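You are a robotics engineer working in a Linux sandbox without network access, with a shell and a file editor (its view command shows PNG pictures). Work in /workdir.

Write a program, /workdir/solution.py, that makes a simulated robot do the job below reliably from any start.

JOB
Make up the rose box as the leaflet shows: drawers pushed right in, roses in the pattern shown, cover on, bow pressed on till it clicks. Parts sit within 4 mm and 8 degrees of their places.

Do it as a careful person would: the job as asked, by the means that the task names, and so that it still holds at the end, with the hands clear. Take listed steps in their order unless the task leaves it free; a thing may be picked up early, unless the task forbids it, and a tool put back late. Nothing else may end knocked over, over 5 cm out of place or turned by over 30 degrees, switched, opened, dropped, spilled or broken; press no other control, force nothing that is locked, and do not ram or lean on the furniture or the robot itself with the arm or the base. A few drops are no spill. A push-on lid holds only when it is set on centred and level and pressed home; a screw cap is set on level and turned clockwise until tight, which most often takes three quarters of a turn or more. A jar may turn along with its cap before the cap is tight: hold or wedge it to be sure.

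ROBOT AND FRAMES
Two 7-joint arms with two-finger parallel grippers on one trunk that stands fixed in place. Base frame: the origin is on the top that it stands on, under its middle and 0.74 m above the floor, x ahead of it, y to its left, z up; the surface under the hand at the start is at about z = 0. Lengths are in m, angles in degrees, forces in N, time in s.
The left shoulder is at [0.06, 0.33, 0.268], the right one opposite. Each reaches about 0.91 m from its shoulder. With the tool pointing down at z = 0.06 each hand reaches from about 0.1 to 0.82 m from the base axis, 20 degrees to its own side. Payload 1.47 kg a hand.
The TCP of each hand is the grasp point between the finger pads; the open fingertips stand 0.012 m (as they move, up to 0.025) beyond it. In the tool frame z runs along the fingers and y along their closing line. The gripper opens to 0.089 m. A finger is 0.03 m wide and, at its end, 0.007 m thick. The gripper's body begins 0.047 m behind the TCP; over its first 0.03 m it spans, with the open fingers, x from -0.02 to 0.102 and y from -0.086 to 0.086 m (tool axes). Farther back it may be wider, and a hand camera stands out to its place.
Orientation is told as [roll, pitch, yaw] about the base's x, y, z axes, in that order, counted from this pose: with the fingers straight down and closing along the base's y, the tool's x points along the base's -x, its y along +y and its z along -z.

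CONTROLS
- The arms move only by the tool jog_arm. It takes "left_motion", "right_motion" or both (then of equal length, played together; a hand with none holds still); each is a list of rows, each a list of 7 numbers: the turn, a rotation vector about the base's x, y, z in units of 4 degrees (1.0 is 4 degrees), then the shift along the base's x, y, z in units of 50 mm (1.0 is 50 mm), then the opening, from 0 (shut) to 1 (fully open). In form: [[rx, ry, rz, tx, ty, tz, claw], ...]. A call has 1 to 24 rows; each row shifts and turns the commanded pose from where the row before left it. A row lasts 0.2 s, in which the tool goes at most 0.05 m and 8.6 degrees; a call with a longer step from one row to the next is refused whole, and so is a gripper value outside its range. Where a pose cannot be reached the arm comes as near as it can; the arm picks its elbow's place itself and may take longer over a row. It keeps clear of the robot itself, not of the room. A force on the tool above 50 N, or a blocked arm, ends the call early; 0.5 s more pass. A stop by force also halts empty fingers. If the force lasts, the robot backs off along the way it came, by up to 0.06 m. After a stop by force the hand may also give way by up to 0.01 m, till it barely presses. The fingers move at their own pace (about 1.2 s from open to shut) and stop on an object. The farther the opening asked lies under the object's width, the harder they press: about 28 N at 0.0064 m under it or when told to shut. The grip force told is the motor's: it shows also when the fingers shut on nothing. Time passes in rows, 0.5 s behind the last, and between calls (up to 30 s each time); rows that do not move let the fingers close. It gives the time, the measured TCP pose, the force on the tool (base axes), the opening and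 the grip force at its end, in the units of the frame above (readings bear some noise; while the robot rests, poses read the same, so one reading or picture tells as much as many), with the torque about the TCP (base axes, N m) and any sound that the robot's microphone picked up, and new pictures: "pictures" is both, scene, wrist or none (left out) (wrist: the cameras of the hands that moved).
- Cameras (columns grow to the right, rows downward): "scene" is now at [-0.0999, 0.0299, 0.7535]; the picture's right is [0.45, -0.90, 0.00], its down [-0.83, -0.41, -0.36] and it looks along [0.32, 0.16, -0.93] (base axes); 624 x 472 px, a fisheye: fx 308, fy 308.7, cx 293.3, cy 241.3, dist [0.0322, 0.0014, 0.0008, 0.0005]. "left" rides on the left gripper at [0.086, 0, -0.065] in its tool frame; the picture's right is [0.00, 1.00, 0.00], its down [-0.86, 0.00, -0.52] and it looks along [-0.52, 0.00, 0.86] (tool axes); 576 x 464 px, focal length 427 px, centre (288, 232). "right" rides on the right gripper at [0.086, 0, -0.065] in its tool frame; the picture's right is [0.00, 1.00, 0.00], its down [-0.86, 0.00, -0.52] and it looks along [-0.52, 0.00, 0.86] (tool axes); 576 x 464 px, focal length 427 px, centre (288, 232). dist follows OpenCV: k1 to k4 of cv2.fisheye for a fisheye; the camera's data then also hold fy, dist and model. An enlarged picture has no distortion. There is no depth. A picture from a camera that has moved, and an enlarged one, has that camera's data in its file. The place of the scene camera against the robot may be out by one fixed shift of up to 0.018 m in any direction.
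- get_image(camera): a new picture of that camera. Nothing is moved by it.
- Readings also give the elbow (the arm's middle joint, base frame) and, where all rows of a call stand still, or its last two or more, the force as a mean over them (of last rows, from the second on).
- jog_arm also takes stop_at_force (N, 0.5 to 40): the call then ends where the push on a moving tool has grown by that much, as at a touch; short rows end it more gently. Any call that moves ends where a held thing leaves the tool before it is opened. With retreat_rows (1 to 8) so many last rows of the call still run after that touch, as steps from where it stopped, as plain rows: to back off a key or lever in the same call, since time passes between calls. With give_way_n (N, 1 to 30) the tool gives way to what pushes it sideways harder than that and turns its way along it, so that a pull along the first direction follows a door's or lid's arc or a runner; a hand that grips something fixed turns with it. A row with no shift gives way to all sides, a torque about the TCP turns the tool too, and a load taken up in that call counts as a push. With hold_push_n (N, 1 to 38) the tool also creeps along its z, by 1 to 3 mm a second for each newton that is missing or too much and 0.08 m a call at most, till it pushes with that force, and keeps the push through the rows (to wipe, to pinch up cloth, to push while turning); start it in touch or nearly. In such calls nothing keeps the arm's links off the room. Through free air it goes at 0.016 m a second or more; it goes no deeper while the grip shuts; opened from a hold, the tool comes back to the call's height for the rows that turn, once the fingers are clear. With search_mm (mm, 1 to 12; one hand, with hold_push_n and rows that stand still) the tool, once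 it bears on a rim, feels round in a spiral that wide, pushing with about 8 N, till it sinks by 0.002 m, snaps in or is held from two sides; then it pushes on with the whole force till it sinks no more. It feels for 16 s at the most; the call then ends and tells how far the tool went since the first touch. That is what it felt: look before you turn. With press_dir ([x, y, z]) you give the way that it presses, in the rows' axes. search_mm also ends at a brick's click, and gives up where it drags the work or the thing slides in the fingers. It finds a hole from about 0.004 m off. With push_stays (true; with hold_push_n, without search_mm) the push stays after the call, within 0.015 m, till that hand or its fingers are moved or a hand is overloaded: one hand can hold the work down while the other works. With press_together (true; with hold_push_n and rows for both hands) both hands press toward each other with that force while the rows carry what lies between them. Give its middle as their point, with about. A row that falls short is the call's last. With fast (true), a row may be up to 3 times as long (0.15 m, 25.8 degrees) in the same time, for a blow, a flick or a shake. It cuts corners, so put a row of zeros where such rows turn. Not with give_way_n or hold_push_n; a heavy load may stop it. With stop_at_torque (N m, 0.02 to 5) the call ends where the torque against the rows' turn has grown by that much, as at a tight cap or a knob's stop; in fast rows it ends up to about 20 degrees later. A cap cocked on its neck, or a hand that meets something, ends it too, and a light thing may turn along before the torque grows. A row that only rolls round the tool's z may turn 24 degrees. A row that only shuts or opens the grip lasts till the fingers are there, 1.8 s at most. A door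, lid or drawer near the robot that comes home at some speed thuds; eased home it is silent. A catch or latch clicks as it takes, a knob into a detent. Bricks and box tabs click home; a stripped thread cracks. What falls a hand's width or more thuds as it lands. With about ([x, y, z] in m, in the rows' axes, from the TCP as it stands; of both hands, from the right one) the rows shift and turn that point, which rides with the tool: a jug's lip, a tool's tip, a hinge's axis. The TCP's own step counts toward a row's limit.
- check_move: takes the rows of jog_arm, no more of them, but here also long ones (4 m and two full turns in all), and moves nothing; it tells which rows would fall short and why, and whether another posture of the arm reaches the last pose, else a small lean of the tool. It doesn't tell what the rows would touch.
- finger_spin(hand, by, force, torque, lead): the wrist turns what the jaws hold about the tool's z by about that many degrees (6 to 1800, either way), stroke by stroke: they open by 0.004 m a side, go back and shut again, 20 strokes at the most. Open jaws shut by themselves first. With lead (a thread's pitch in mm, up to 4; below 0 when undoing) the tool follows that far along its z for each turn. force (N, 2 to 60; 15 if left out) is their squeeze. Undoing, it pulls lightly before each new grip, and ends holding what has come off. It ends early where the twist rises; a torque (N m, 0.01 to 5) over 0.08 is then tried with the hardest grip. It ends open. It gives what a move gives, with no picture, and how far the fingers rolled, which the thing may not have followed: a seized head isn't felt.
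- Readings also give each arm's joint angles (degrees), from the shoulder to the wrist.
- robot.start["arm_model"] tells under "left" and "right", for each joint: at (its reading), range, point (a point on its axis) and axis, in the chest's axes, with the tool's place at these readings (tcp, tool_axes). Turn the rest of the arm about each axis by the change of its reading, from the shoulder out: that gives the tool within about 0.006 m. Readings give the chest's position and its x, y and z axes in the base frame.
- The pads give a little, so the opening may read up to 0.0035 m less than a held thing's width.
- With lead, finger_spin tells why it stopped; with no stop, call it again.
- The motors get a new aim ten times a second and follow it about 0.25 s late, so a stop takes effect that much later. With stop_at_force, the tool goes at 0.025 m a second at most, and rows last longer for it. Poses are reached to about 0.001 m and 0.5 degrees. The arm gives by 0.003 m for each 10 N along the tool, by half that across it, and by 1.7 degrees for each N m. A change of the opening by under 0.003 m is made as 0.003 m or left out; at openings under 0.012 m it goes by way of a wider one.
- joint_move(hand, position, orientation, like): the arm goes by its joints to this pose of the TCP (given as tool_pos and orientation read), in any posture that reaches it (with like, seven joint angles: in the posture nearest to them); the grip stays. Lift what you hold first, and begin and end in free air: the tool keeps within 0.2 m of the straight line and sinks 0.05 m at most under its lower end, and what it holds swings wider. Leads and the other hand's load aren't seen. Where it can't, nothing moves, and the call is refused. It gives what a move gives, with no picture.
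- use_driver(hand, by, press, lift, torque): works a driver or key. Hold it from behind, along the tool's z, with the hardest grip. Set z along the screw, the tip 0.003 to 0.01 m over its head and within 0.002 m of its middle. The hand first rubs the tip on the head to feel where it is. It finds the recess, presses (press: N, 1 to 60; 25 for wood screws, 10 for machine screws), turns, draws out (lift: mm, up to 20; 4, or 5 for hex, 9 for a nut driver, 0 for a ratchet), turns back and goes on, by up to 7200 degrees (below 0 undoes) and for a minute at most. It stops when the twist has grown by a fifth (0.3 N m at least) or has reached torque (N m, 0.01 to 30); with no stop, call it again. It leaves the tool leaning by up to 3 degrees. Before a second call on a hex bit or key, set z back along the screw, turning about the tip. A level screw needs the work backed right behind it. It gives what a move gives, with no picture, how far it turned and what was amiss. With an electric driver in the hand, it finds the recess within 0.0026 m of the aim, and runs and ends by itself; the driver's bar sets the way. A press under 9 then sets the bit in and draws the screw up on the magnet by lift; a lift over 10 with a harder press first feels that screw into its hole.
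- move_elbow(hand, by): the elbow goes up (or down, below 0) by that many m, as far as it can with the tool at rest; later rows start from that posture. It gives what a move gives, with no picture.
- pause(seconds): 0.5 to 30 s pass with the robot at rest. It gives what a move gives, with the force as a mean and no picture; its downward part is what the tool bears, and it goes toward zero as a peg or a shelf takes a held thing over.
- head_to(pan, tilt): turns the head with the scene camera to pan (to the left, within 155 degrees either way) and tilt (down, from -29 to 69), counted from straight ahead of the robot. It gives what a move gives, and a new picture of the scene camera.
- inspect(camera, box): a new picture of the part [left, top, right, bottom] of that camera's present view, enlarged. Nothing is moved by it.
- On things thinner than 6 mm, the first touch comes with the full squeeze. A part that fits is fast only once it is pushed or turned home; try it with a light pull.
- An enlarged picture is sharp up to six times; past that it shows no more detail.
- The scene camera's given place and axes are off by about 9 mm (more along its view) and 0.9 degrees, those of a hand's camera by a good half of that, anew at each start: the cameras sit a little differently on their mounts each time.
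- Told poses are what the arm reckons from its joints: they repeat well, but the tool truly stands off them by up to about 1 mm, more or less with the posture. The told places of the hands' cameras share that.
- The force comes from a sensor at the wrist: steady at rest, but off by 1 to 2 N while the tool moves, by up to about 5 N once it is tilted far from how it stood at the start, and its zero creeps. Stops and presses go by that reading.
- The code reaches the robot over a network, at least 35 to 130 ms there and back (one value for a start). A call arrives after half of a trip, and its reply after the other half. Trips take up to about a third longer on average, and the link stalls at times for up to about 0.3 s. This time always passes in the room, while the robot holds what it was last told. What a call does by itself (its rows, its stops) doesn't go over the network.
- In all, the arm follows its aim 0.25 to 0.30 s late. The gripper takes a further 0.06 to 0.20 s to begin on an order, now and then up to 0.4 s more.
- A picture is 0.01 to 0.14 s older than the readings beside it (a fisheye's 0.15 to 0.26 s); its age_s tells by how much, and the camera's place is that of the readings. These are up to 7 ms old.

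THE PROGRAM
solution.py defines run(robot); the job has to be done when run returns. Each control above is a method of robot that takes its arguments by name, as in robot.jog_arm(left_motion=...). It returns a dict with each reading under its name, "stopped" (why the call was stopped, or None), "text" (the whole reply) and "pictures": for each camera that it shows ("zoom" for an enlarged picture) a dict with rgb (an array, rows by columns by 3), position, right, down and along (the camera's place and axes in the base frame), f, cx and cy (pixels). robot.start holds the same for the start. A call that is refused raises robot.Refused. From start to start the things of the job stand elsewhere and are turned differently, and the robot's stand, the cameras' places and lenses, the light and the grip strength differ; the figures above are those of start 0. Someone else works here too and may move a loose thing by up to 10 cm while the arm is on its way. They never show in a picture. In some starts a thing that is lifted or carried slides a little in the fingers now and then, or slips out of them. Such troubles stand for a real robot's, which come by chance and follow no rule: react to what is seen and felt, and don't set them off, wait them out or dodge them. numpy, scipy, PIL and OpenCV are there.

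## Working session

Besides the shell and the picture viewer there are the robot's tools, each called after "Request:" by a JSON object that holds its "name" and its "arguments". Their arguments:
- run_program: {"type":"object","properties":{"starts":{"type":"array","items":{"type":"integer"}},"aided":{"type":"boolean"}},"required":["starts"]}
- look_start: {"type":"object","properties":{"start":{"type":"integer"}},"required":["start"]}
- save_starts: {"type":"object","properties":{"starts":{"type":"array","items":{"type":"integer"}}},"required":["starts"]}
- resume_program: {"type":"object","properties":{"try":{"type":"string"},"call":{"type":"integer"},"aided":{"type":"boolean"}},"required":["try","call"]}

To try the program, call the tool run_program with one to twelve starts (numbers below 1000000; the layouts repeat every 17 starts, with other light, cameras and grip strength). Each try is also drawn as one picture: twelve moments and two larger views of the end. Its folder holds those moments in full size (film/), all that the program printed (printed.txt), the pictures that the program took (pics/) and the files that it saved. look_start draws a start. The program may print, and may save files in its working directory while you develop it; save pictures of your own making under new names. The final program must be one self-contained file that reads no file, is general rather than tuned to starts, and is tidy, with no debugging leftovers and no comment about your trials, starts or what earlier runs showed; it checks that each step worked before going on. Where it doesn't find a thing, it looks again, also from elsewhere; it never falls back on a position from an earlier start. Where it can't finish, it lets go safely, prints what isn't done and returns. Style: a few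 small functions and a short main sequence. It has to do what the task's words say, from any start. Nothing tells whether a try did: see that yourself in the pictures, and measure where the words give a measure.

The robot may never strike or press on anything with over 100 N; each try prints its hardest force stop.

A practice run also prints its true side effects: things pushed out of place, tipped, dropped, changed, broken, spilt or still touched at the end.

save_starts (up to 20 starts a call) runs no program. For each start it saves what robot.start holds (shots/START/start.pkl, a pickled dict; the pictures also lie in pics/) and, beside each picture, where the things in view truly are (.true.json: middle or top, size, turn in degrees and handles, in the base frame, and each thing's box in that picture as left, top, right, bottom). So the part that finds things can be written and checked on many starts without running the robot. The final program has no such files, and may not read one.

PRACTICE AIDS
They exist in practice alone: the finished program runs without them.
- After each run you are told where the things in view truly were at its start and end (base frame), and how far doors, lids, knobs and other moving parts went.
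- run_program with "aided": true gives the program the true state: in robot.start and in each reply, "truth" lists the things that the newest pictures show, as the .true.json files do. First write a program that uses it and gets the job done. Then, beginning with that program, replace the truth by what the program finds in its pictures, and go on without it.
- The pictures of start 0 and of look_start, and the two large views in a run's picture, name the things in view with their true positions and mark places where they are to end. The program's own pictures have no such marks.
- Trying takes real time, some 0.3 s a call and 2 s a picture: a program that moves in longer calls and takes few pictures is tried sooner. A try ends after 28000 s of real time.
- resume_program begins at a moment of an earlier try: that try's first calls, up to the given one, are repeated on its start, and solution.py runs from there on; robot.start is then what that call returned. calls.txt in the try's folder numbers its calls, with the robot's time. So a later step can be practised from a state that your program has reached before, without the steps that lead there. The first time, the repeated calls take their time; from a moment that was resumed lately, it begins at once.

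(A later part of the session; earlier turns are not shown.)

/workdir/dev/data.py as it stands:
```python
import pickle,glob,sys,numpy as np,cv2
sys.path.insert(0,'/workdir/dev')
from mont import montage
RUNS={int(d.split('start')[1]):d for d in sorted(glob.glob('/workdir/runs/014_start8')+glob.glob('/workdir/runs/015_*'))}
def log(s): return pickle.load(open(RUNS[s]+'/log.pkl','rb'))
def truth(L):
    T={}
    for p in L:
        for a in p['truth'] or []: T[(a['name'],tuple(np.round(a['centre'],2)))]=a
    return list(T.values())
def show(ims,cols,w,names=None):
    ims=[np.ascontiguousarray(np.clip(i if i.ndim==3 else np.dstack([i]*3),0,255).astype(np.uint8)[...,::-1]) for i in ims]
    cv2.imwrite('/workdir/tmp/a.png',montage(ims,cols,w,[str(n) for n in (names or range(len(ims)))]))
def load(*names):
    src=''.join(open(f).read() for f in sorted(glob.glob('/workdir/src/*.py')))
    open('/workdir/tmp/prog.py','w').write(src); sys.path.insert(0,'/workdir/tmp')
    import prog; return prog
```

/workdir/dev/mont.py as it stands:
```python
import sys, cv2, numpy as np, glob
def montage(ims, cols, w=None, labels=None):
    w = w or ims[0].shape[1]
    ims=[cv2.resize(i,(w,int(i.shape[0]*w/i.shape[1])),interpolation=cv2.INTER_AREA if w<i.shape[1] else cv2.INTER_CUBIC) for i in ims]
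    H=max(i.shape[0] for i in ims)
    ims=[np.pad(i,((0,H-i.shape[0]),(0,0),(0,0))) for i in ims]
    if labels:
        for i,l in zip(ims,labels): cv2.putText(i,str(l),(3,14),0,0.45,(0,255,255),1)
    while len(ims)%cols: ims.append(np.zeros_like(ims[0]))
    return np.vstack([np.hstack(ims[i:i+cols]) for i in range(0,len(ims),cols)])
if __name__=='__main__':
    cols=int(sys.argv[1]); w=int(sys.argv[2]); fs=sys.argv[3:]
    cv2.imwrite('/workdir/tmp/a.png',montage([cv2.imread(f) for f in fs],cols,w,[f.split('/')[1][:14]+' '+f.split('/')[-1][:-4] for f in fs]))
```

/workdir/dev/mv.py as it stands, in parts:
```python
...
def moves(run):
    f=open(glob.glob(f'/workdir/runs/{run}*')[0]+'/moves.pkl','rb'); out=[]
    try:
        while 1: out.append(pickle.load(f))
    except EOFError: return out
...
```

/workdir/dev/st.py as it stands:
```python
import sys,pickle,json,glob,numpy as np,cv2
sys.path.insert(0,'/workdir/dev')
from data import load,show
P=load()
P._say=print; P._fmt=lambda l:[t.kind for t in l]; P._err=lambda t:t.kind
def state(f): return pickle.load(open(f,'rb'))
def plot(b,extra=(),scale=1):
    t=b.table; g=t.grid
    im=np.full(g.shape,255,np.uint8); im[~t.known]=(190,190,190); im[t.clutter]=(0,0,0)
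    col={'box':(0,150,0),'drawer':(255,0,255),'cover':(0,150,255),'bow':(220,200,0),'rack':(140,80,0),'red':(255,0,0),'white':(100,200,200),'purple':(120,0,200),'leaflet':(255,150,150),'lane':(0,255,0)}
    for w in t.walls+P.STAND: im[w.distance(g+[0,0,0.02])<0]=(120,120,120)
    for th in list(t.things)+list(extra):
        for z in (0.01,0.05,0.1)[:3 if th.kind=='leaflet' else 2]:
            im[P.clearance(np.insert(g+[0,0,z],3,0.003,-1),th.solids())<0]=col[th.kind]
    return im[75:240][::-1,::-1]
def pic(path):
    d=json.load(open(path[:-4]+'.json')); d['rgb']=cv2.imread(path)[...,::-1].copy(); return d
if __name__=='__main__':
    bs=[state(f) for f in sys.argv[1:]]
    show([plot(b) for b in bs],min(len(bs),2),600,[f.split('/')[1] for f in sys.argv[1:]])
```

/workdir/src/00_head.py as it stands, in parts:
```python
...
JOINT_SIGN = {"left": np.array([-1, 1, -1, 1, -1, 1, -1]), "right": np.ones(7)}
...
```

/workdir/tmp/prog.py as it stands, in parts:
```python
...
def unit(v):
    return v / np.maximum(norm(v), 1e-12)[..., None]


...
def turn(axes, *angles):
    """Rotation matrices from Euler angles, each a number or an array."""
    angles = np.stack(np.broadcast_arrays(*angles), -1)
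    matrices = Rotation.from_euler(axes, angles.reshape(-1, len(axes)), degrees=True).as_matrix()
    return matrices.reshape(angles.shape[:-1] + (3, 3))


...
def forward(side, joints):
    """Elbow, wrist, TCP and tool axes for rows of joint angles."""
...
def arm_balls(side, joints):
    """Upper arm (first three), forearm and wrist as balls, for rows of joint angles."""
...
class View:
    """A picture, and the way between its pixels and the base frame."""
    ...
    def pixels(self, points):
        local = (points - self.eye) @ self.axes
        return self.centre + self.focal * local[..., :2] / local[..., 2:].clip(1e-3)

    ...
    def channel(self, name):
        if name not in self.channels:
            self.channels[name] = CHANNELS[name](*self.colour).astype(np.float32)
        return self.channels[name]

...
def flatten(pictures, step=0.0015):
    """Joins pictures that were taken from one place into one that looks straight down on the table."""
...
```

View /workdir/runs/026_start2/film.png

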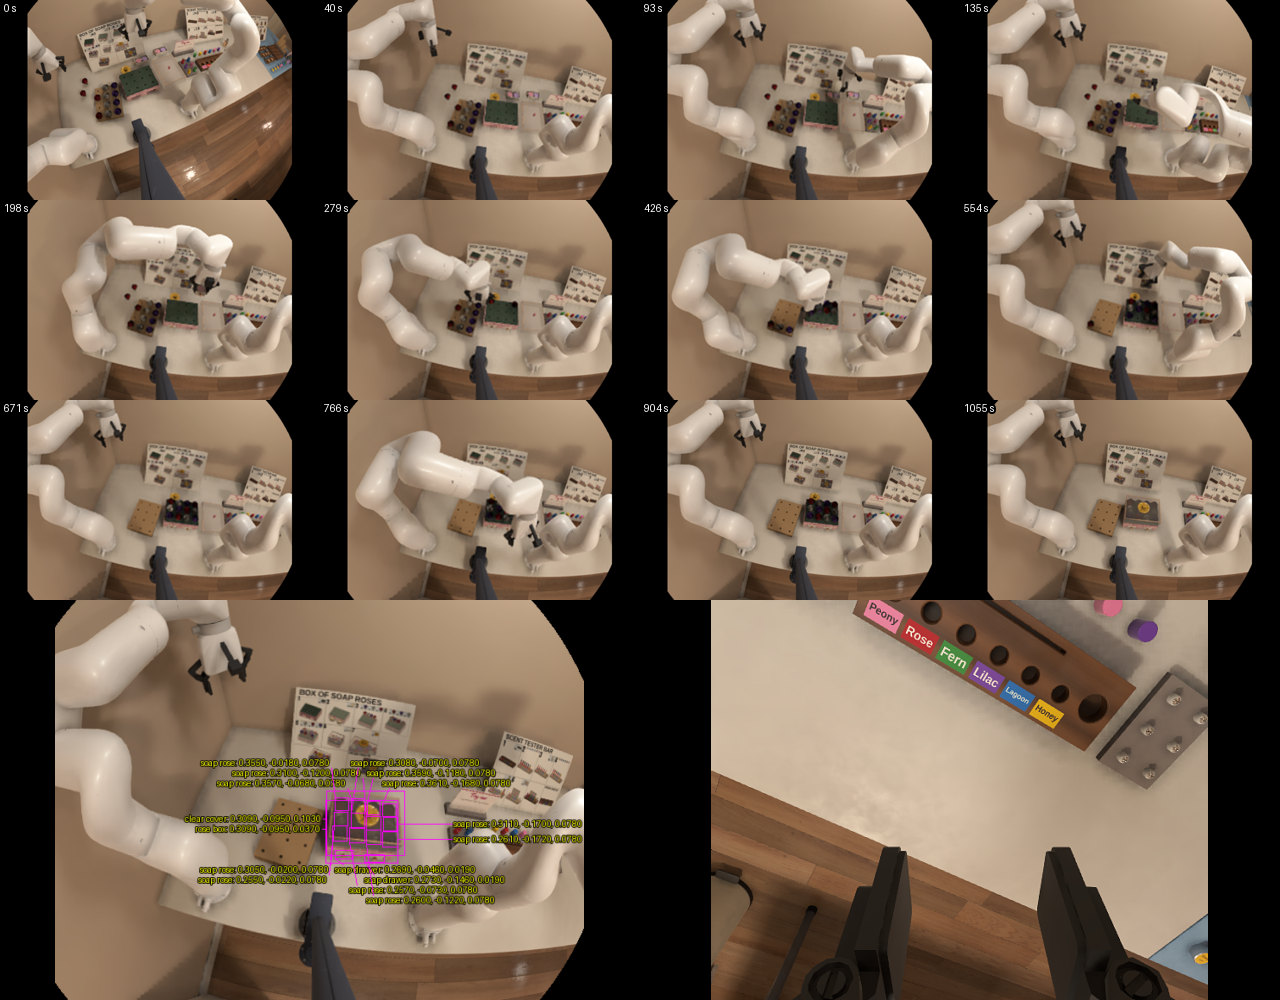

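```bash
cd /workdir && cat dev/mv.py; grep -v "^\[.*tip\|depth\|planted\|hover\|drawers at" runs/026_start2/log.txt | cut -c1-170 | head -120; grep "drawers at" runs/026_start*/log.txt | awk 'NR%6==1' | cut -c1-120
```

```text
from st import *
def moves(run):
    f=open(glob.glob(f'/workdir/runs/{run}*')[0]+'/moves.pkl','rb'); out=[]
    try:
        while 1: out.append(pickle.load(f))
    except EOFError: return out
if __name__=='__main__':
    for m in moves(sys.argv[1]):
        if int(sys.argv[2])<=m['n']<=int(sys.argv[3]):
            r=m['r']; s=m['side']; print(m['n'],m['name'][:3],s[0],np.round(r[s+'_tool_pos'],3),np.round(r[s+'_joint angles']).astype(int),'elb',np.round(r[s+'_elbow'],2),*(('like',np.round(m['k']['like']).astype(int)) if 'like' in m['k'] else (np.round(r[s+'_ft_force'],1),r[s+'_finger_gap'])),'STOP' if r['stopped'] else '')
[26 36s] REFUSED joint_move left [0.17 0.34 0.3 ] [-22. -80.  -0. 153.   6. 106. -80.] it found no way there; nothing moved
[27 36s] REFUSED joint_move left [0.17 0.34 0.3 ] [-14. -81.  -3. 153.   3. 106. -74.] it found no way there; nothing moved
[29 38s] REFUSED joint_move left [0.17 0.34 0.3 ] [-22. -80.  -0. 153.   6. 106. -80.] it found no way there; nothing moved
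[30 38s] REFUSED joint_move left [0.17 0.34 0.3 ] [-14. -81.  -3. 153.   3. 106. -74.] it found no way there; nothing moved
[32 40s] REFUSED joint_move left [0.17 0.34 0.3 ] [-22. -80.  -0. 153.   6. 106. -80.] it found no way there; nothing moved
[33 40s] REFUSED joint_move left [0.17 0.34 0.3 ] [-14. -81.  -3. 153.   3. 106. -74.] it found no way there; nothing moved
[59 78s] surveyed walls [0.73, 0.47] missing {} real 66s
[59 78s] == make_room real 66 cpu 14
[59 78s] room 1.5 [0. 0. 0.] [] left 1
[59 78s] == fetch [12 13] real 67 cpu 15
[59 78s] plan drawer(0.492,-0.182,0.000 y-179 s0.63)<-1.0,-0.0 0.6> right 12 1.8 180
[73 105s] check_box 0.0031 0.23
[76 113s] before [-0.3, -0.3, -0.9] [0.         0.         0.00114338]
[78 115s] entered [-0.4, -0.2, -0.7]
[88 133s] pushed to -0.026606047288319848
[88 133s] == fetch [13] real 109 cpu 15
[88 133s] plan drawer(0.527,-0.346,0.000 y-178 s0.64)<-1.7,0.7 0.4> right 13 3.5 180
[106 170s] == fetch [13] real 139 cpu 17
[106 170s] plan drawer(0.450,0.090,0.000 y0 s0.00)<0.0,-0.5 0.0> left 13 1.7 180
[121 198s] check_box 0.0005 0.26
[124 206s] before [-0.6, 0.3, -1.2] [0.       0.       0.001327]
[126 208s] entered [-0.6, 0.2, -1.1]
[136 227s] pushed to -0.02779810724282157
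[136 227s] == restore_room real 181 cpu 18
[136 227s] == fetch [0 1 2 3] real 181 cpu 18
[136 227s] plan red(0.379,0.269,0.046 y0 s0.93)<-0.4,0.5 t0> left 0 0.6 180
[153 249s] == fetch [1 2 3] real 200 cpu 19
[153 249s] plan red(0.467,0.243,0.046 y0 s0.90)<0.3,1.0 t0> left 3 0.6 180
[171 273s] == fetch [1 2] real 220 cpu 19
[171 273s] plan purple(0.343,0.055,0.053 y0 s0.90)<1.0,0.7 t0> left 2 0.6 180
[189 297s] == fetch [1] real 242 cpu 20
[189 297s] plan white(0.351,0.113,0.053 y0 s0.86)<0.1,0.7 t0> left 1 0.4 180
[207 318s] == fetch [4 5 6 7] real 262 cpu 21
[207 318s] plan purple(0.285,0.063,0.053 y0 s0.91)<0.2,0.1 t0> left 5 0.5 180
[225 340s] == fetch [4 6 7] real 282 cpu 21
[225 340s] plan white(0.293,0.121,0.053 y0 s0.90)<0.3,0.9 t0> left 4 0.9 180
[243 364s] == fetch [6 7] real 302 cpu 22
[243 364s] plan white(0.235,0.129,0.053 y0 s0.90)<-1.0,0.1 t0> left 7 1.5 180
[261 387s] == fetch [6] real 323 cpu 24
[261 387s] plan red(0.301,0.179,0.053 y0 s0.94)<-0.8,1.8 t0> left 6 1.3 180
[279 410s] == fetch [8 9 10 11] real 346 cpu 25
[279 410s] plan purple(0.227,0.072,0.053 y0 s0.93)<0.2,0.6 t0> left 8 0.8 180
[297 432s] == fetch [9 10 11] real 368 cpu 26
[297 432s] plan purple(0.170,0.079,0.053 y0 s0.87)<-0.3,-0.5 t0> left 11 1.4 180
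[315 455s] == fetch [9 10] real 391 cpu 28
[315 455s] plan white(0.177,0.137,0.053 y0 s0.81)<-2.0,-0.3 t0> left 10 2.1 180
[324 469s]    text: the left forearm leant on something, up to 27 N
[325 470s]    text: the left forearm leant on something, up to 50 N
[325 470s]    text: stopped in row 2 (left hand): the arm was blocked (forearm on something outside); the commanded pose is now the measured one
[325 470s] TROUBLE the left arm was held up | go:807 < take:1349 < fetch:1754
[326 471s]    text: the left forearm leant on something, up to 53 N
[326 471s]    text: stopped in row 3 (left hand): the arm was blocked (forearm on something outside); the commanded pose is now the measured one
[327 474s]    text: the left forearm leant on something, up to 16 N
[344 494s] surveyed walls [0.73, 0.47] missing {} real 433s
[344 494s] == restore_room real 433 cpu 36
[353 511s] == fetch [9] real 450 cpu 36
[353 511s] plan red(0.185,0.194,0.053 y0 s0.83)<-1.9,-1.1 t0> left 9 2.1 180
[380 551s] surveyed walls [0.73, 0.47] missing {} real 487s
[380 551s] == restore_room real 487 cpu 46
[380 551s] == fetch [9] real 487 cpu 46
[380 551s] plan red(0.185,0.195,0.053 y0 s0.88)<-1.8,-0.3 t0> right 9 1.3 180
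[381 551s] REFUSED joint_move right [0.17 0.2  0.16] [ 76.  17.   3. 107.  -1.  56. -86.] it found no way there; nothing moved
[382 551s] REFUSED joint_move right [0.17 0.2  0.16] [ 62.  18.  18. 107.  -7.  56. -82.] it found no way there; nothing moved
[383 551s] REFUSED joint_move right [0.17 0.2  0.26] [ 75.  13.   4.  96.  -1.  71. -86.] it found no way there; nothing moved
[385 556s] REFUSED joint_move right [0.17 0.2  0.16] [ 76.  17.   3. 107.  -1.  56. -86.] it found no way there; nothing moved
[386 556s] REFUSED joint_move right [0.17 0.2  0.16] [ 62.  18.  18. 107.  -7.  56. -82.] it found no way there; nothing moved
[387 556s] REFUSED joint_move right [0.17 0.2  0.26] [ 75.  13.   4.  96.  -1.  71. -86.] it found no way there; nothing moved
[389 558s] REFUSED joint_move right [0.17 0.2  0.16] [ 76.  17.   3. 107.  -1.  56. -86.] it found no way there; nothing moved
[390 558s] REFUSED joint_move right [0.17 0.2  0.16] [ 62.  18.  18. 107.  -7.  56. -82.] it found no way there; nothing moved
[391 558s] REFUSED joint_move right [0.17 0.2  0.26] [ 75.  13.   4.  96.  -1.  71. -86.] it found no way there; nothing moved
[410 581s] == fetch [14] real 517 cpu 47
[410 581s] plan cover(0.328,-0.315,0.000 y2 s0.50)<-1.1,0.6 0.4> right 14 1.2 180
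[422 598s]    text: heard: thud
[422 598s]    text: stopped in row 2 (right hand): the held thing left the tool; the commanded pose is now the measured one
[422 598s] TROUBLE the right hand has lost hold of the cover | call:789 < jog:799 < go:806 < take:1349
[442 631s] REFUSED joint_move left [0.03 0.23 0.31] [   4.  -86.    7.  149.   25.  132. -132.] it found no way there; nothing moved
[443 631s] REFUSED joint_move left [0.03 0.23 0.31] [  -2.  -87.    8.  149.   25.  135. -138.] it found no way there; nothing moved
[445 633s] REFUSED joint_move left [0.03 0.23 0.31] [   4.  -86.    7.  149.   25.  132. -132.] it found no way there; nothing moved
[446 633s] REFUSED joint_move left [0.03 0.23 0.31] [  -2.  -87.    8.  149.   25.  135. -138.] it found no way there; nothing moved
[448 634s] REFUSED joint_move left [0.04 0.22 0.31] [   2.  -95.    2.  151.   27.  130. -102.] it found no way there; nothing moved
[449 634s] REFUSED joint_move left [0.04 0.22 0.31] [  -4.  -95.    2.  151.   27.  133. -108.] it found no way there; nothing moved
[451 636s] REFUSED joint_move left [0.04 0.22 0.31] [   2.  -95.    2.  151.   27.  130. -102.] it found no way there; nothing moved
[452 636s] REFUSED joint_move left [0.04 0.22 0.31] [  -4.  -95.    2.  151.   27.  133. -108.] it found no way there; nothing moved
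[454 638s] REFUSED joint_move left [0.04 0.22 0.31] [   2.  -95.    2.  151.   27.  130. -102.] it found no way there; nothing moved
[455 638s] REFUSED joint_move left [0.04 0.22 0.31] [  -4.  -95.    2.  151.   27.  133. -108.] it found no way there; nothing moved
[457 639s] REFUSED joint_move left [0.04 0.24 0.31] [  8. -82.  28. 141.  16. 132. 138.] it found no way there; nothing moved
[458 639s] REFUSED joint_move left [0.04 0.24 0.31] [  2. -84.  29. 141.  15. 134. 132.] it found no way there; nothing moved
[460 641s] REFUSED joint_move left [0.04 0.24 0.31] [  8. -82.  28. 141.  16. 132. 138.] it found no way there; nothing moved
[461 641s] REFUSED joint_move left [0.04 0.24 0.31] [  2. -84.  29. 141.  15. 134. 132.] it found no way there; nothing moved
[463 646s] REFUSED joint_move left [0.04 0.24 0.31] [  8. -82.  28. 141.  16. 132. 138.] it found no way there; nothing moved
[464 646s] REFUSED joint_move left [0.04 0.24 0.31] [  2. -84.  29. 141.  15. 134. 132.] it found no way there; nothing moved
[466 648s] REFUSED joint_move left [0.03 0.23 0.31] [ -6. -84.  24. 142.  17. 137. 154.] it found no way there; nothing moved
[467 648s] REFUSED joint_move left [0.03 0.23 0.31] [-11. -86.  25. 142.  17. 139. 148.] it found no way there; nothing moved
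[469 650s] REFUSED joint_move left [0.03 0.23 0.31] [ -6. -84.  24. 142.  17. 137. 154.] it found no way there; nothing moved
[470 650s] REFUSED joint_move left [0.03 0.23 0.31] [-11. -86.  25. 142.  17. 139. 148.] it found no way there; nothing moved
[472 652s] REFUSED joint_move left [0.03 0.23 0.31] [ -6. -84.  24. 142.  17. 137. 154.] it found no way there; nothing moved
[473 652s] REFUSED joint_move left [0.03 0.23 0.31] [-11. -86.  25. 142.  17. 139. 148.] it found no way there; nothing moved
[491 683s] REFUSED joint_move right [0.03 0.19 0.23] [  9.  12.  81. 118.   8.  50. -66.] it found no way there; nothing moved
[492 683s] REFUSED joint_move right [0.03 0.19 0.23] [ 11.  10.  78. 117.  11.  51. -68.] it found no way there; nothing moved
[494 685s] REFUSED joint_move right [0.03 0.19 0.23] [  9.  12.  81. 118.   8.  50. -66.] it found no way there; nothing moved
[495 685s] REFUSED joint_move right [0.03 0.19 0.23] [ 11.  10.  78. 117.  11.  51. -68.] it found no way there; nothing moved
[498 688s] REFUSED joint_move right [0.02 0.19 0.31] [  3.  13.  90. 107.   5.  62. -60.] it found no way there; nothing moved
[499 688s] REFUSED joint_move right [0.02 0.19 0.31] [  4.  18.  92. 107.  -0.  62. -56.] it found no way there; nothing moved
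[501 691s] REFUSED joint_move right [0.02 0.19 0.31] [  3.  13.  90. 107.   5.  62. -60.] it found no way there; nothing moved
[502 691s] REFUSED joint_move right [0.02 0.19 0.31] [  4.  18.  92. 107.  -0.  62. -56.] it found no way there; nothing moved
[505 696s] REFUSED joint_move left [0.02 0.19 0.31] [   5.  -86.   14.  149.   34.  131. -126.] it found no way there; nothing moved
[506 696s] REFUSED joint_move left [0.02 0.19 0.31] [  -1.  -88.   14.  148.   34.  134. -132.] it found no way there; nothing moved
[508 697s] REFUSED joint_move left [0.02 0.19 0.31] [   5.  -86.   14.  149.   34.  131. -126.] it found no way there; nothing moved
[509 697s] REFUSED joint_move left [0.02 0.19 0.31] [  -1.  -88.   14.  148.   34.  134. -132.] it found no way there; nothing moved
[511 698s] REFUSED joint_move left [0.02 0.19 0.31] [   5.  -86.   14.  149.   34.  131. -126.] it found no way there; nothing moved
[512 698s] REFUSED joint_move left [0.02 0.19 0.31] [  -1.  -88.   14.  148.   34.  134. -132.] it found no way there; nothing moved
[514 700s] REFUSED joint_move left [0.02 0.19 0.31] [   6.  -79.   21.  145.   31.  132. -156.] it found no way there; nothing moved
[515 700s] REFUSED joint_move left [0.02 0.19 0.31] [  11.  -78.   20.  145.   31.  130. -152.] it found no way there; nothing moved
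[517 702s] REFUSED joint_move left [0.02 0.19 0.31] [   6.  -79.   21.  145.   31.  132. -156.] it found no way there; nothing moved
[518 702s] REFUSED joint_move left [0.02 0.19 0.31] [  11.  -78.   20.  145.   31.  130. -152.] it found no way there; nothing moved
[520 703s] REFUSED joint_move left [0.02 0.19 0.31] [   6.  -79.   21.  145.   31.  132. -156.] it found no way there; nothing moved
[521 703s] REFUSED joint_move left [0.02 0.19 0.31] [  11.  -78.   20.  145.   31.  130. -152.] it found no way there; nothing moved
[527 712s] surveyed walls [0.73, 0.47] missing {} real 612s
[527 712s] == restore_room real 612 cpu 59
[527 712s] == fetch [14] real 612 cpu 59
runs/026_start2/log.txt:[88 133s] drawers at [np.float64(-0.5)]
runs/026_start2/log.txt:[189 297s] drawers at [np.float64(0.4), np.float64(0.6)]
runs/026_start2/log.txt:[297 432s] drawers at [np.float64(0.4), np.float64(0.6)]
runs/026_start2/log.txt:[410 581s] drawers at [np.float64(-0.6), np.float64(0.6)]
runs/026_start2/log.txt:[690 890s] drawers at [np.float64(-0.6), np.float64(0.6)]
runs/026_start3/log.txt:[196 312s] drawers at [np.float64(-0.4), np.float64(0.4)]
runs/026_start3/log.txt:[309 479s] drawers at [np.float64(-0.4), np.float64(0.3)]
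runs/026_start3/log.txt:[417 619s] drawers at [np.float64(-0.4), np.float64(0.4)]
runs/026_start3/log.txt:[503 779s] drawers at [np.float64(-0.4), np.float64(0.4)]
```

```bash
cd /workdir/dev && python3 mv.py 026_start2 316 330 | cut -c1-150; python3 mv.py 026_start3 196 209| cut -c1-150;  python3 mv.py 026_start3 414 420| cut -c1-150; grep -h "leant\|surveyed" ../runs/026_start3/log.txt | cut -c1-100 | head -5
```

```text
316 joi l [0.189 0.125 0.159] [ 15 -58  41 163  36  71 -18] elb [-0.17  0.35  0.46] like [ 13 -59  43 163  38  72 -20] 
317 jog l [0.189 0.124 0.16 ] [ 15 -57  41 163  36  71 -18] elb [-0.17  0.35  0.46] [-0.9  0.6 -0.6] 0.0888 
319 jog l [0.178 0.14  0.113] [ 19 -57  45 171  42  64 -18] elb [-0.16  0.37  0.46] [-1.3  0.7 -0.4] 0.0888 
321 jog l [0.177 0.14  0.113] [ 19 -57  45 171  42  64 -18] elb [-0.16  0.37  0.46] [-0.6  0.8 -0.6] 0.0476 
322 jog l [0.178 0.139 0.073] [ 28 -42  41 175  37  46 -12] elb [-0.1   0.38  0.51] [-1.   0.8 -0.6] 0.0476 
323 jog l [0.178 0.139 0.073] [ 28 -42  41 175  37  46 -12] elb [-0.1   0.38  0.51] [-1.5  1.4  1.3] 0.0313 
324 jog l [0.177 0.14  0.127] [ 28 -53  34 170  30  62 -10] elb [-0.14  0.4   0.48] [-0.8  0.8 -0.8] 0.0313 
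325 jog l [0.176 0.141 0.13 ] [ 28 -53  34 170  30  63 -10] elb [-0.14  0.4   0.48] [-0.8  0.6 -1.2] 0.0313 STOP
326 jog l [0.175 0.144 0.132] [ 28 -53  33 169  29  64 -10] elb [-0.14  0.4   0.48] [-0.9  0.7 -1. ] 0.0313 STOP
327 joi l [0.47 0.33 0.41] [  2 -11  -1  99   0  93 -90] elb [0.06 0.33 0.57] like [  0 -11   0  99   0  92 -90] 
328 joi r [ 0.265 -0.685  0.41 ] [ -54  -11   -5   99   -1   92 -134] elb [ 0.05 -0.33  0.57] like [ -53  -11   -6   99   -1   92 -134] 
197 joi r [ 0.264 -0.685  0.409] [ -53  -11   -6   99   -1   92 -134] elb [ 0.05 -0.33  0.57] like [ -53  -11   -6   99   -1   92 -134] 
198 joi l [0.117 0.095 0.152] [  25  -64   48  163   44   75 -141] elb [-0.18  0.4   0.43] like [  22  -66   50  162   46   78 -144] 
200 jog l [0.137 0.094 0.106] [  21  -55   56  166   49   64 -146] elb [-0.16  0.37  0.46] [-0.2  0.1 -0.4] 0.0887 
202 jog l [0.137 0.095 0.106] [  22  -55   56  166   49   64 -146] elb [-0.17  0.37  0.46] [-0.1 -0.4  0.1] 0.0468 
203 jog l [0.137 0.095 0.066] [  31  -37   52  170   43   44 -138] elb [-0.09  0.37  0.52] [-0.3 -0.2  0. ] 0.0468 
204 jog l [0.137 0.095 0.067] [  31  -37   51  170   43   44 -138] elb [-0.09  0.37  0.52] [-0.2 -0.1  0.4] 0.0311 
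205 jog l [0.137 0.095 0.122] [  32  -49   43  166   37   60 -137] elb [-0.12  0.4   0.49] [-0.1  0.  -0.2] 0.0311 
206 jog l [0.136 0.096 0.155] [  32  -53   39  163   33   67 -137] elb [-0.13  0.41  0.48] [-0.1 -0.1  0.2] 0.0311 STOP
207 jog l [0.135 0.099 0.159] [  32  -52   38  162   32   69 -136] elb [-0.13  0.41  0.48] [ 0.   0.1 -0.6] 0.0311 STOP
208 joi l [0.47  0.328 0.41 ] [  -5  -11    4   99    1   92 -135] elb [0.06 0.33 0.57] like [  -7  -11    6   99    1   92 -136] 
209 joi r [ 0.265 -0.685  0.409] [ -53  -11   -6   99   -1   92 -134] elb [ 0.05 -0.33  0.57] like [ -53  -11   -6   99   -1   92 -134] 
414 jog l [ 0.261 -0.1    0.113] [ 52  10  13 126  -3  45 -68] elb [0.11 0.24 0.55] [ 0.2  0.2 -0.1] 0.0416 
415 jog l [ 0.262 -0.1    0.154] [ 52   6  13 123  -2  51 -69] elb [0.1  0.26 0.55] [-0.2  0.1 -0.1] 0.0416 
416 jog l [ 0.272 -0.087  0.209] [ 50   1  13 119   0  60 -72] elb [0.09 0.28 0.56] [ 0.2 -0.2 -0.5] 0.0416 
418 joi l [0.307 0.166 0.172] [ 26 -31   8 155   4  56 -92] elb [-0.04  0.37  0.55] like [ 27 -36   2 161   2  56 -92] STOP
419 jog l [0.307 0.166 0.2  ] [ 26 -34   7 152   4  62 -92] elb [-0.05  0.38  0.54] [-0.3  0.3 -0.3] 0.0416 
420 joi l [0.47  0.331 0.41 ] [   8  -11   -7   99   -1   92 -134] elb [0.06 0.34 0.57] like [   7  -11   -6   99   -1   92 -134] 
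[44 68s]    text: the left forearm leant on something, up to 56 N
[45 69s]    text: the left forearm leant on something, up to 56 N
[46 71s]    text: the left forearm leant on something, up to 44 N
[97 136s]    text: the left forearm leant on something, up to 17 N
[140 210s] surveyed walls [0.73, 0.5] missing {} real 156s
```

```bash
cd /workdir/dev && python3 mv.py 026_start3 42 48| cut -c1-150; python3 mv.py 026_start3 95 98| cut -c1-150; for n in 446 475 504 533; do python3 mv.py 026_start3 $n $n| cut -c1-150; done; ls ../runs/026_start3/film ../runs/026_start3/pics | head -30; python3 mont.py 2 624 ../runs/026_start3/pics/000_scene.png $(ls ../runs/026_start3/film/* | tail -3)
```

```text
42 joi l [0.363 0.312 0.197] [  32  -11  -36  131    7   83 -155] elb [0.07 0.36 0.56] like [  35  -11  -39  131    7   84 -154] 
44 joi l [0.357 0.293 0.193] [  30  -15  -30  136    5   78 -131] elb [0.04 0.37 0.56] like [ 14 -35  -2 154   1  59 -48] STOP
45 jog l [0.356 0.292 0.194] [  30  -15  -30  136    5   78 -130] elb [0.04 0.37 0.56] [-0.2 -0.2 -0.3] 0.0887 STOP
46 joi l [0.47  0.33  0.411] [   7  -11   -6   99   -1   92 -134] elb [0.05 0.34 0.57] like [   7  -11   -6   99   -1   92 -134] 
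47 joi r [ 0.265 -0.685  0.41 ] [ -55  -11   -4   99   -1   92 -134] elb [ 0.05 -0.33  0.57] like [ -53  -11   -6   99   -1   92 -134] 
95 joi l [0.256 0.118 0.198] [  21  -36    5  157   35   66 -111] elb [-0.06  0.37  0.54] like [  20  -36    6  157   36   67 -112] 
97 joi l [0.282 0.14  0.208] [  24  -30   -4  151   29   70 -121] elb [-0.03  0.37  0.55] like [  36  -11  -39  131    6   84 -154] STOP
98 joi l [0.47 0.33 0.41] [   8  -11   -6   99   -1   92 -134] elb [0.06 0.34 0.57] like [   7  -11   -6   99   -1   92 -134] 
446 joi l [0.311 0.189 0.157] [ 22 -33   7 159   6  53 -51] elb [-0.05  0.37  0.54] like [ 26 -33   2 158   2  54 -48] STOP
475 joi l [0.319 0.185 0.158] [ 23 -31   5 158   6  52 -37] elb [-0.04  0.37  0.55] like [ 28 -32  -1 158   0  54 -32] STOP
504 joi l [0.312 0.187 0.158] [ 22 -33   7 159   6  53 -51] elb [-0.05  0.37  0.54] like [ 26 -33   2 159   2  54 -48] STOP
533 joi l [0.316 0.183 0.161] [ 27 -32   2 158   4  52 -48] elb [-0.04  0.38  0.54] like [ 26 -33   2 159   2  54 -48] STOP
../runs/026_start3/film:
00_0s.png
01_35s.png
02_74s.png
03_113s.png
04_157s.png
05_221s.png
06_337s.png
07_468s.png
08_609s.png
09_682s.png
10_776s.png
11_842s.png

../runs/026_start3/pics:
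000_left.json
000_left.png
000_right.json
000_right.png
000_scene.json
000_scene.png
004_scene.json
004_scene.png
005_zoom.json
005_zoom.png
006_zoom.json
006_zoom.png
007_zoom.json
007_zoom.png
012_right.json
```

View /workdir/tmp/a.png

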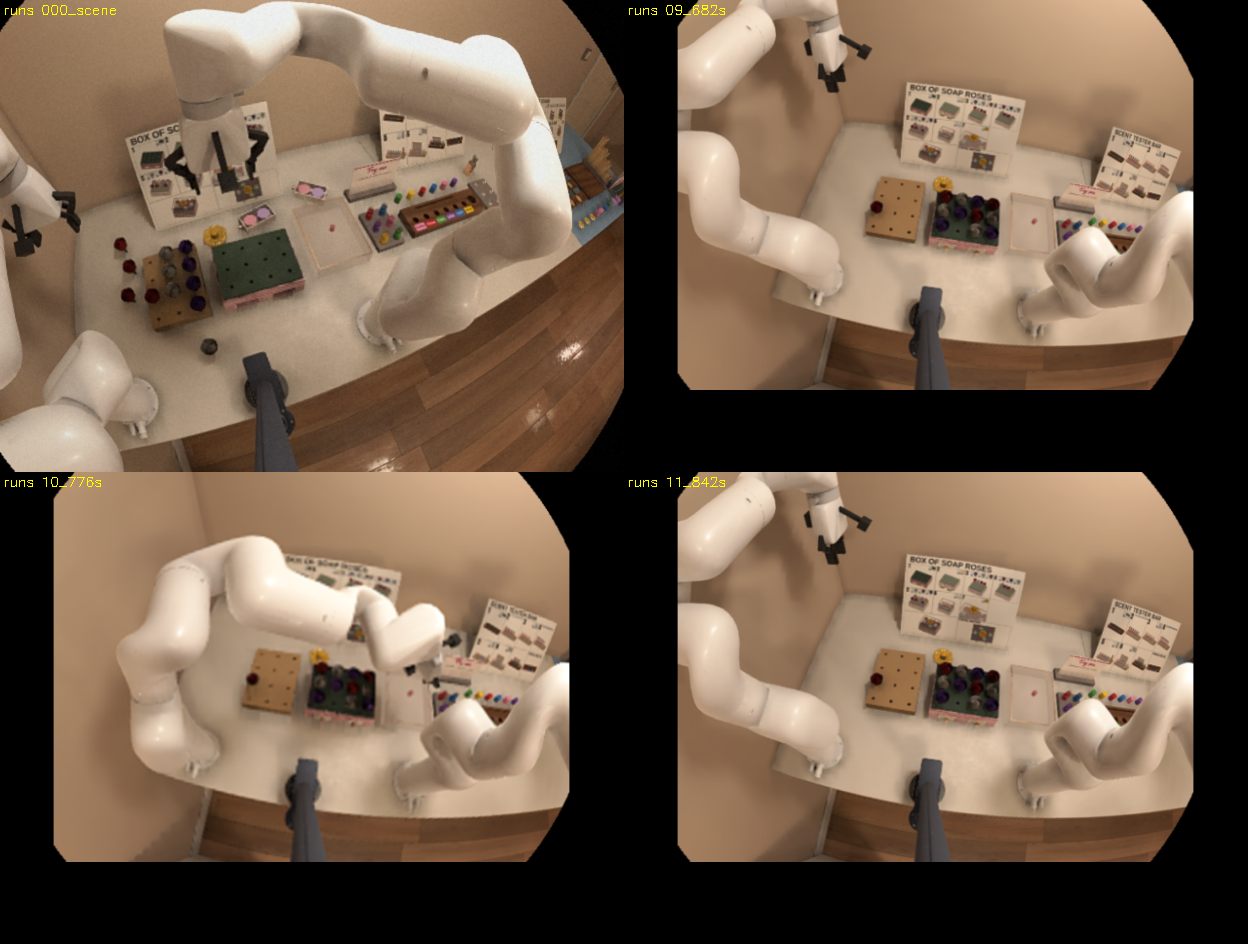

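```bash
cd /workdir/dev && cat > w4.py <<'EOF'
from st import *
ims=[]
for run in sys.argv[1:]:
    d=glob.glob(f'/workdir/runs/{run}*')[0]
    b=state(sorted(glob.glob(d+'/state_*_surveyed.pkl'),key=lambda s:int(s.split('_')[-2]))[0])
    tiles=[pic(f) for f in sorted(glob.glob(d+'/pics/*_zoom.png'))[:3]]
    v=P.View(b.camera,P.flatten(tiles)); im=v.picture['rgb'].copy()
    for y in (0.4,0.45,0.5,0.55):
        for x in np.arange(0,0.8,0.05): cv2.circle(im,tuple(int(k) for k in v.pixels(np.array([x,y,0]))),2,(0,255,0) if y!=0.5 else (255,0,0),-1)
    w=(255*v.channel('wall')).astype(np.uint8)
    ims+=[im[::-1,::-1][:,150:700],w[::-1,::-1][:,150:700]]; print(b.camera.mount.round(3),[w.centre for w in b.table.walls])
show(ims,4,320)
EOF
python3 w4.py 026_start2 026_start3
```

```text
[-0.014 -0.003 -0.002  0.009 -0.016  0.003  0.001] [array([2.725, 0.   , 0.   ]), array([0.  , 2.47, 0.  ])]
[-0.003 -0.02   0.008  0.006  0.003  0.009  0.004] [array([2.73, 0.  , 0.  ]), array([0.   , 2.495, 0.   ])]
```

View /workdir/tmp/a.png

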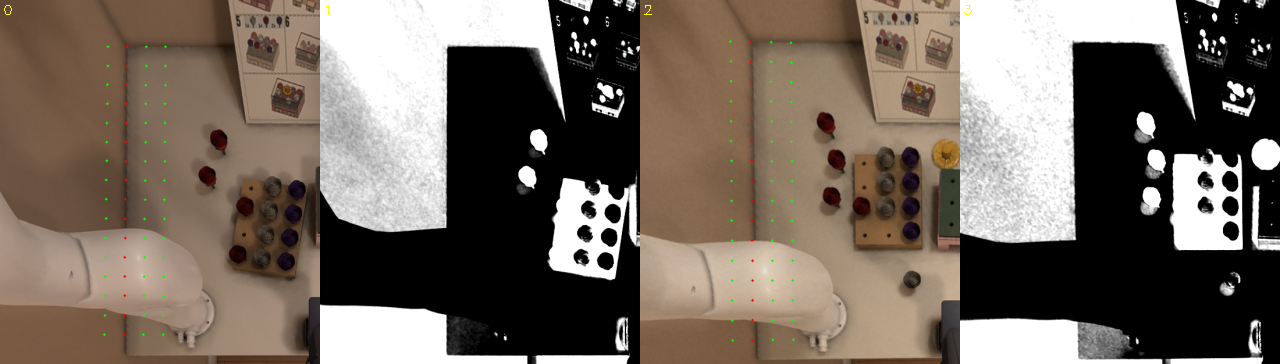

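```bash
cd /workdir/dev && cat > w5.py <<'EOF'
from mv import *
import re
for run,wall in (('019',0.497),('021',0.497),('026_start2',0.497),('026_start3',0.497)):
    d=glob.glob(f'/workdir/runs/{run}*')[0]
    hits={int(m.group(1)):m.group(2) for m in re.finditer(r'\[(\d+) \d+s\] +text: .*(?:blocked)(.{0,20})',open(d+'/log.txt').read())}
    try: ms=moves(run)
    except Exception as e: print(run,e); continue
    free=[]
    for m in ms:
        if m['side']!='left': continue
        j=np.array(m['r']['left_joint angles']); q=j*P.JOINT_SIGN['left']
        fore=P.turn('ZYZ',*q[:3])@P.turn('Y',q[3]); e=P.forward('left',j)[0][0]
        n=fore[1]; h=wall-e[1]
        if m['n'] in hits: print(run,m['n'],j.round(),'n',n.round(2),'h',h.round(3),hits[m['n']])
        else: free.append((h,m['n'],n))
    for h,k,n in sorted(free,key=lambda a:a[0])[:5]: print('   free',k,n.round(2),round(h,3))
EOF
python3 w5.py
```

```text
Traceback (most recent call last):
  File "/workdir/dev/w5.py", line 5, in <module>
    hits={int(m.group(1)):m.group(2) for m in re.finditer(r'\[(\d+) \d+s\] +text: .*(?:blocked)(.{0,20})',open(d+'/log.txt').read())}
                                                                                                          ~~~~^^^^^^^^^^^^^^
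FileNotFoundError: [Errno 2] No such file or directory: '/workdir/runs/019_start2/log.txt'
```

```bash
cd /workdir/dev && sed -i "s/('019',0.497),//" w5.py && python3 w5.py 2>&1 | tail -40; ls /workdir/runs/021*
```

```text
   free 389 [ 0.65  0.58 -0.49] 0.095
   free 387 [ 0.81  0.44 -0.39] 0.119
   free 388 [ 0.8   0.45 -0.39] 0.119
   free 382 [ 0.64  0.61 -0.47] 0.126
   free 381 [ 0.64  0.61 -0.47] 0.127
026_start2 325 [ 28. -53.  34. 170.  30.  63. -10.] n [ 0.64  0.58 -0.5 ] h 0.095  (forearm on somethi
026_start2 326 [ 28. -53.  33. 169.  29.  64. -10.] n [ 0.63  0.59 -0.5 ] h 0.096  (forearm on somethi
   free 324 [ 0.65  0.57 -0.5 ] 0.094
   free 323 [ 0.81  0.44 -0.4 ] 0.118
   free 322 [ 0.81  0.44 -0.39] 0.118
   free 321 [ 0.74  0.54 -0.4 ] 0.127
   free 319 [ 0.74  0.54 -0.4 ] 0.128
026_start3 44 [  30.  -15.  -30.  136.    5.   78. -131.] n [-0.1   0.99 -0.09] h 0.127  (forearm on somethi
026_start3 45 [  30.  -15.  -30.  136.    5.   78. -130.] n [-0.1   0.99 -0.09] h 0.127  (forearm on somethi
026_start3 97 [  24.  -30.   -4.  151.   29.   70. -121.] n [ 0.14  0.94 -0.31] h 0.122  (forearm on somethi
026_start3 206 [  32.  -53.   39.  163.   33.   67. -137.] n [ 0.62  0.46 -0.63] h 0.085  (forearm on somethi
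026_start3 207 [  32.  -52.   38.  162.   32.   69. -136.] n [ 0.61  0.47 -0.64] h 0.085  (forearm on somethi
026_start3 418 [ 26. -31.   8. 155.   4.  56. -92.] n [ 0.35  0.84 -0.41] h 0.126  (forearm on somethi
026_start3 446 [ 22. -33.   7. 159.   6.  53. -51.] n [ 0.32  0.88 -0.34] h 0.129  (forearm on somethi
026_start3 475 [ 23. -31.   5. 158.   6.  52. -37.] n [ 0.31  0.89 -0.34] h 0.13  (forearm on somethi
026_start3 504 [ 22. -33.   7. 159.   6.  53. -51.] n [ 0.32  0.88 -0.34] h 0.129 ; the commanded pose
026_start3 533 [ 27. -32.   2. 158.   4.  52. -48.] n [ 0.29  0.88 -0.38] h 0.118  (forearm on somethi
026_start3 534 [ 22. -33.   8. 157.   7.  55. -51.] n [ 0.32  0.88 -0.35] h 0.131  (forearm on somethi
   free 205 [ 0.72  0.38 -0.59] 0.093
   free 198 [ 0.65  0.46 -0.6 ] 0.097
   free 419 [ 0.3   0.85 -0.44] 0.121
   free 447 [ 0.26  0.89 -0.38] 0.122
   free 476 [ 0.25  0.89 -0.38] 0.122
calls.txt
film
film.png
log.txt
moves.pkl
pics
printed.txt
solution.py
state_380_fetch.pkl
state_380_restore_room.pkl
```

```bash
cd /workdir/dev && cat > w6.py <<'EOF'
from st import *
import pickle
ims=[]
def proj(p,X):
    A=np.array([p['right'],p['down'],p['along']]).T; L=(X-p['position'])@A
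    r=np.hypot(L[...,0],L[...,1]); th=np.arctan2(r,L[...,2]); k=p['dist']; td=th*(1+k[0]*th**2+k[1]*th**4+k[2]*th**6+k[3]*th**8)
    return np.stack([p['cx']+p['f']*td*L[...,0]/r,p['cy']+p['fy']*td*L[...,1]/r],-1)
for s in sys.argv[1:]:
    S=pickle.load(open(f'/workdir/shots/{s}/start.pkl','rb')); p=S['pictures']['scene']; im=p['rgb'].copy()
    for side in ('left','right'):
        j=np.array(S[side+'_joint angles'])
        B=P.arm_balls(side,j)[0]
        for b in B:
            d=P.unit(b[:3]-p['position']); u=P.unit(np.cross(d,[0,0.1,1])); v=np.cross(d,u)
            t=np.linspace(0,6.283,40)[:,None]
            cv2.polylines(im,[proj(p,b[:3]+b[3]*(np.cos(t)*u+np.sin(t)*v)).astype(np.int32)],True,(0,255,0),1)
        q=j*P.JOINT_SIGN[side]; fore=P.turn('ZYZ',*q[:3])@P.turn('Y',q[3]); e,w=[a[0] for a in P.forward(side,j)[:2]]
        for c in (e,w):
            cv2.line(im,tuple(proj(p,c).astype(int)),tuple(proj(p,c+0.09*fore[:,1]).astype(int)),(255,0,0),2)
    ims.append(im)
show(ims,2,624)
EOF
ls ../shots | tr '\n' ' '; python3 w6.py 3 2 5 9
```

```text
0 1 10 11 12 13 14 15 16 2 3 4 5 6 7 8 9 
```

View /workdir/tmp/a.png

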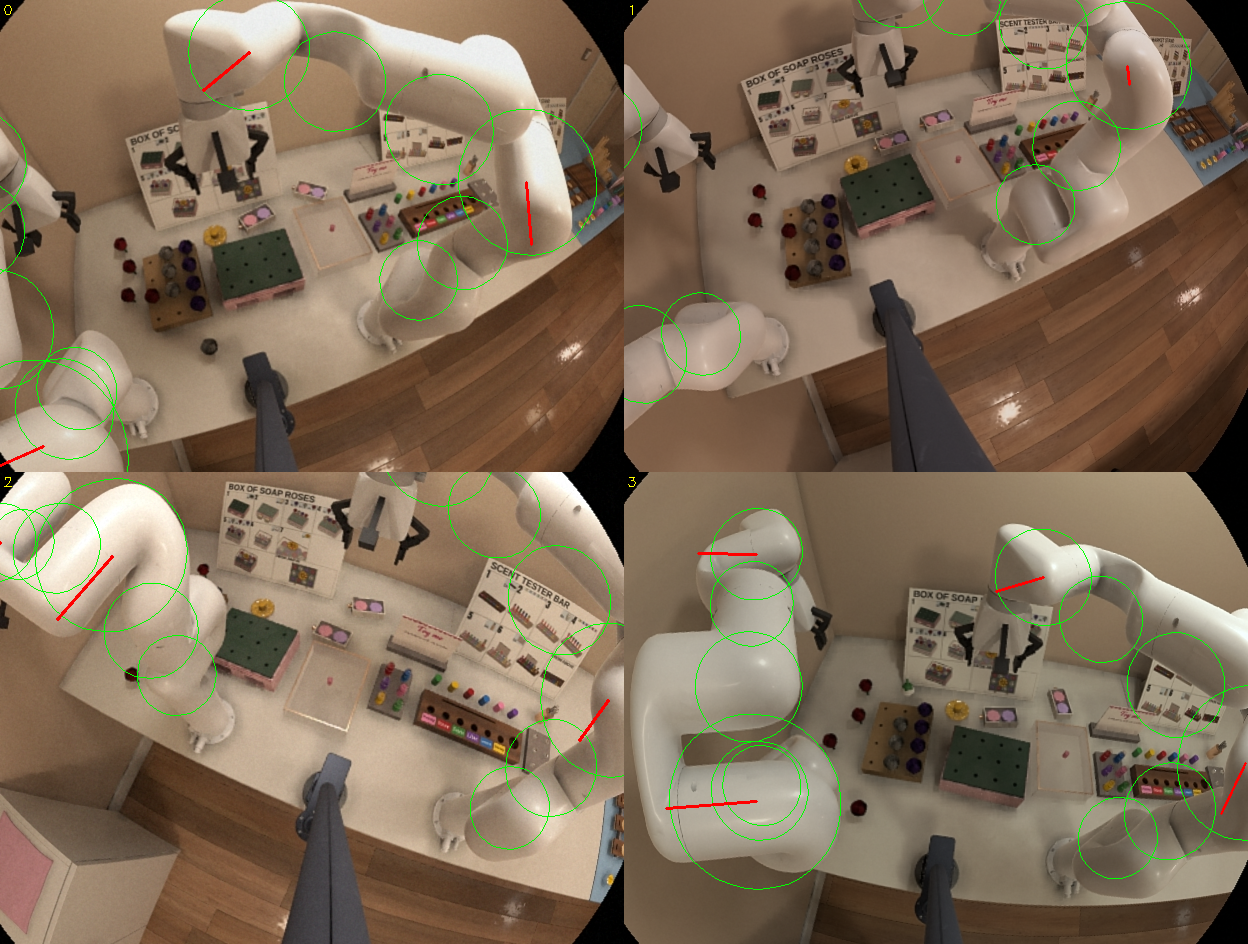

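```bash
cd /workdir/dev && cat mock.py data.py v9.py | head -60
```

```text
import pickle,sys,numpy as np,time
sys.path.insert(0,'/workdir'); sys.path.insert(0,'/workdir/dev')
from solution import *
from lay import things
class Rb:
    class Refused(Exception): pass
    def __init__(s,n):
        s.start=pickle.load(open(f'/workdir/shots/{n}/start.pkl','rb')); s.st=dict(s.start); s.T=things(n); s.st['stopped']=None
    def joint_move(s,hand,position,orientation,like):
        s.st[hand+'_joint angles']=like; s.st[hand+'_tool_pos']=position; s.st[hand+'_orientation']=orientation; s.st['time']+=1; return s.st
    def jog_arm(s,**k): print('JOG'); return s.st
    def head_to(s,**k): pass
    def get_image(s,camera): return dict(pictures=s.start['pictures'],truth=s.T)
    def inspect(s,camera,box): return dict(pictures={'zoom':s.start['pictures']['scene']},truth=s.T)
for n in sys.argv[1:]:
    t=time.time(); body(Rb(int(n)),[]); print(time.time()-t)
import pickle,glob,sys,numpy as np,cv2
sys.path.insert(0,'/workdir/dev')
from mont import montage
RUNS={int(d.split('start')[1]):d for d in sorted(glob.glob('/workdir/runs/014_start8')+glob.glob('/workdir/runs/015_*'))}
def log(s): return pickle.load(open(RUNS[s]+'/log.pkl','rb'))
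def truth(L):
    T={}
    for p in L:
        for a in p['truth'] or []: T[(a['name'],tuple(np.round(a['centre'],2)))]=a
    return list(T.values())
def show(ims,cols,w,names=None):
    ims=[np.ascontiguousarray(np.clip(i if i.ndim==3 else np.dstack([i]*3),0,255).astype(np.uint8)[...,::-1]) for i in ims]
    cv2.imwrite('/workdir/tmp/a.png',montage(ims,cols,w,[str(n) for n in (names or range(len(ims)))]))
def load(*names):
    src=''.join(open(f).read() for f in sorted(glob.glob('/workdir/src/*.py')))
    open('/workdir/tmp/prog.py','w').write(src); sys.path.insert(0,'/workdir/tmp')
    import prog; return prog
import sys,time; sys.path.insert(0,'/workdir/dev')
from v2 import *
import prog
base=list(prog.SHAPES['drawer'])
def rim(ch,w=0.0012,z=0.029,hx=0.0268,hy=0.0488): return [(ch,slab(s*hx,0,(w,0.05),z)) for s in (-1,1)]+[(ch,slab(0,s*hy,(0.028,w),z)) for s in (-1,1)]
prog.CHANNELS['cream']=lambda a,b,l: ramp(l,0.35,0.8)
V={'soap':base,'soap+rim':base+rim('cream'),'rim':rim('cream'),'rim2':rim('cream',z=0.027)}
E={k:[] for k in V}
for s in sorted(RUNS):
    L=log(s); T=truth(L); cams,box=calib(L,T)
    for p in L:
        if p['tag']=='drawer':
            v=hand_view(cams[p['cam']],p); c=v.eye+v.axes[:,2]*0.2
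            a=min([a for a in T if a['name']=='soap drawer'],key=lambda a:norm(a['centre']-c)); g0=tthing(a,'drawer'); g=g0.turned(3).moved([0.01,0.008,0])
            for k in V:
                prog.SHAPES['drawer']=V[k]; r=refine([v],g); E[k].append([*(1000*g0.local(r.pos)[:2]),wrap(r.yaw-g0.yaw),r.score])
for k in V: e=np.array(E[k]); print(k,len(e),e.mean(0).round(2),e.std(0).round(2),abs(e).max(0).round(1),e[:,3].min().round(2))
```

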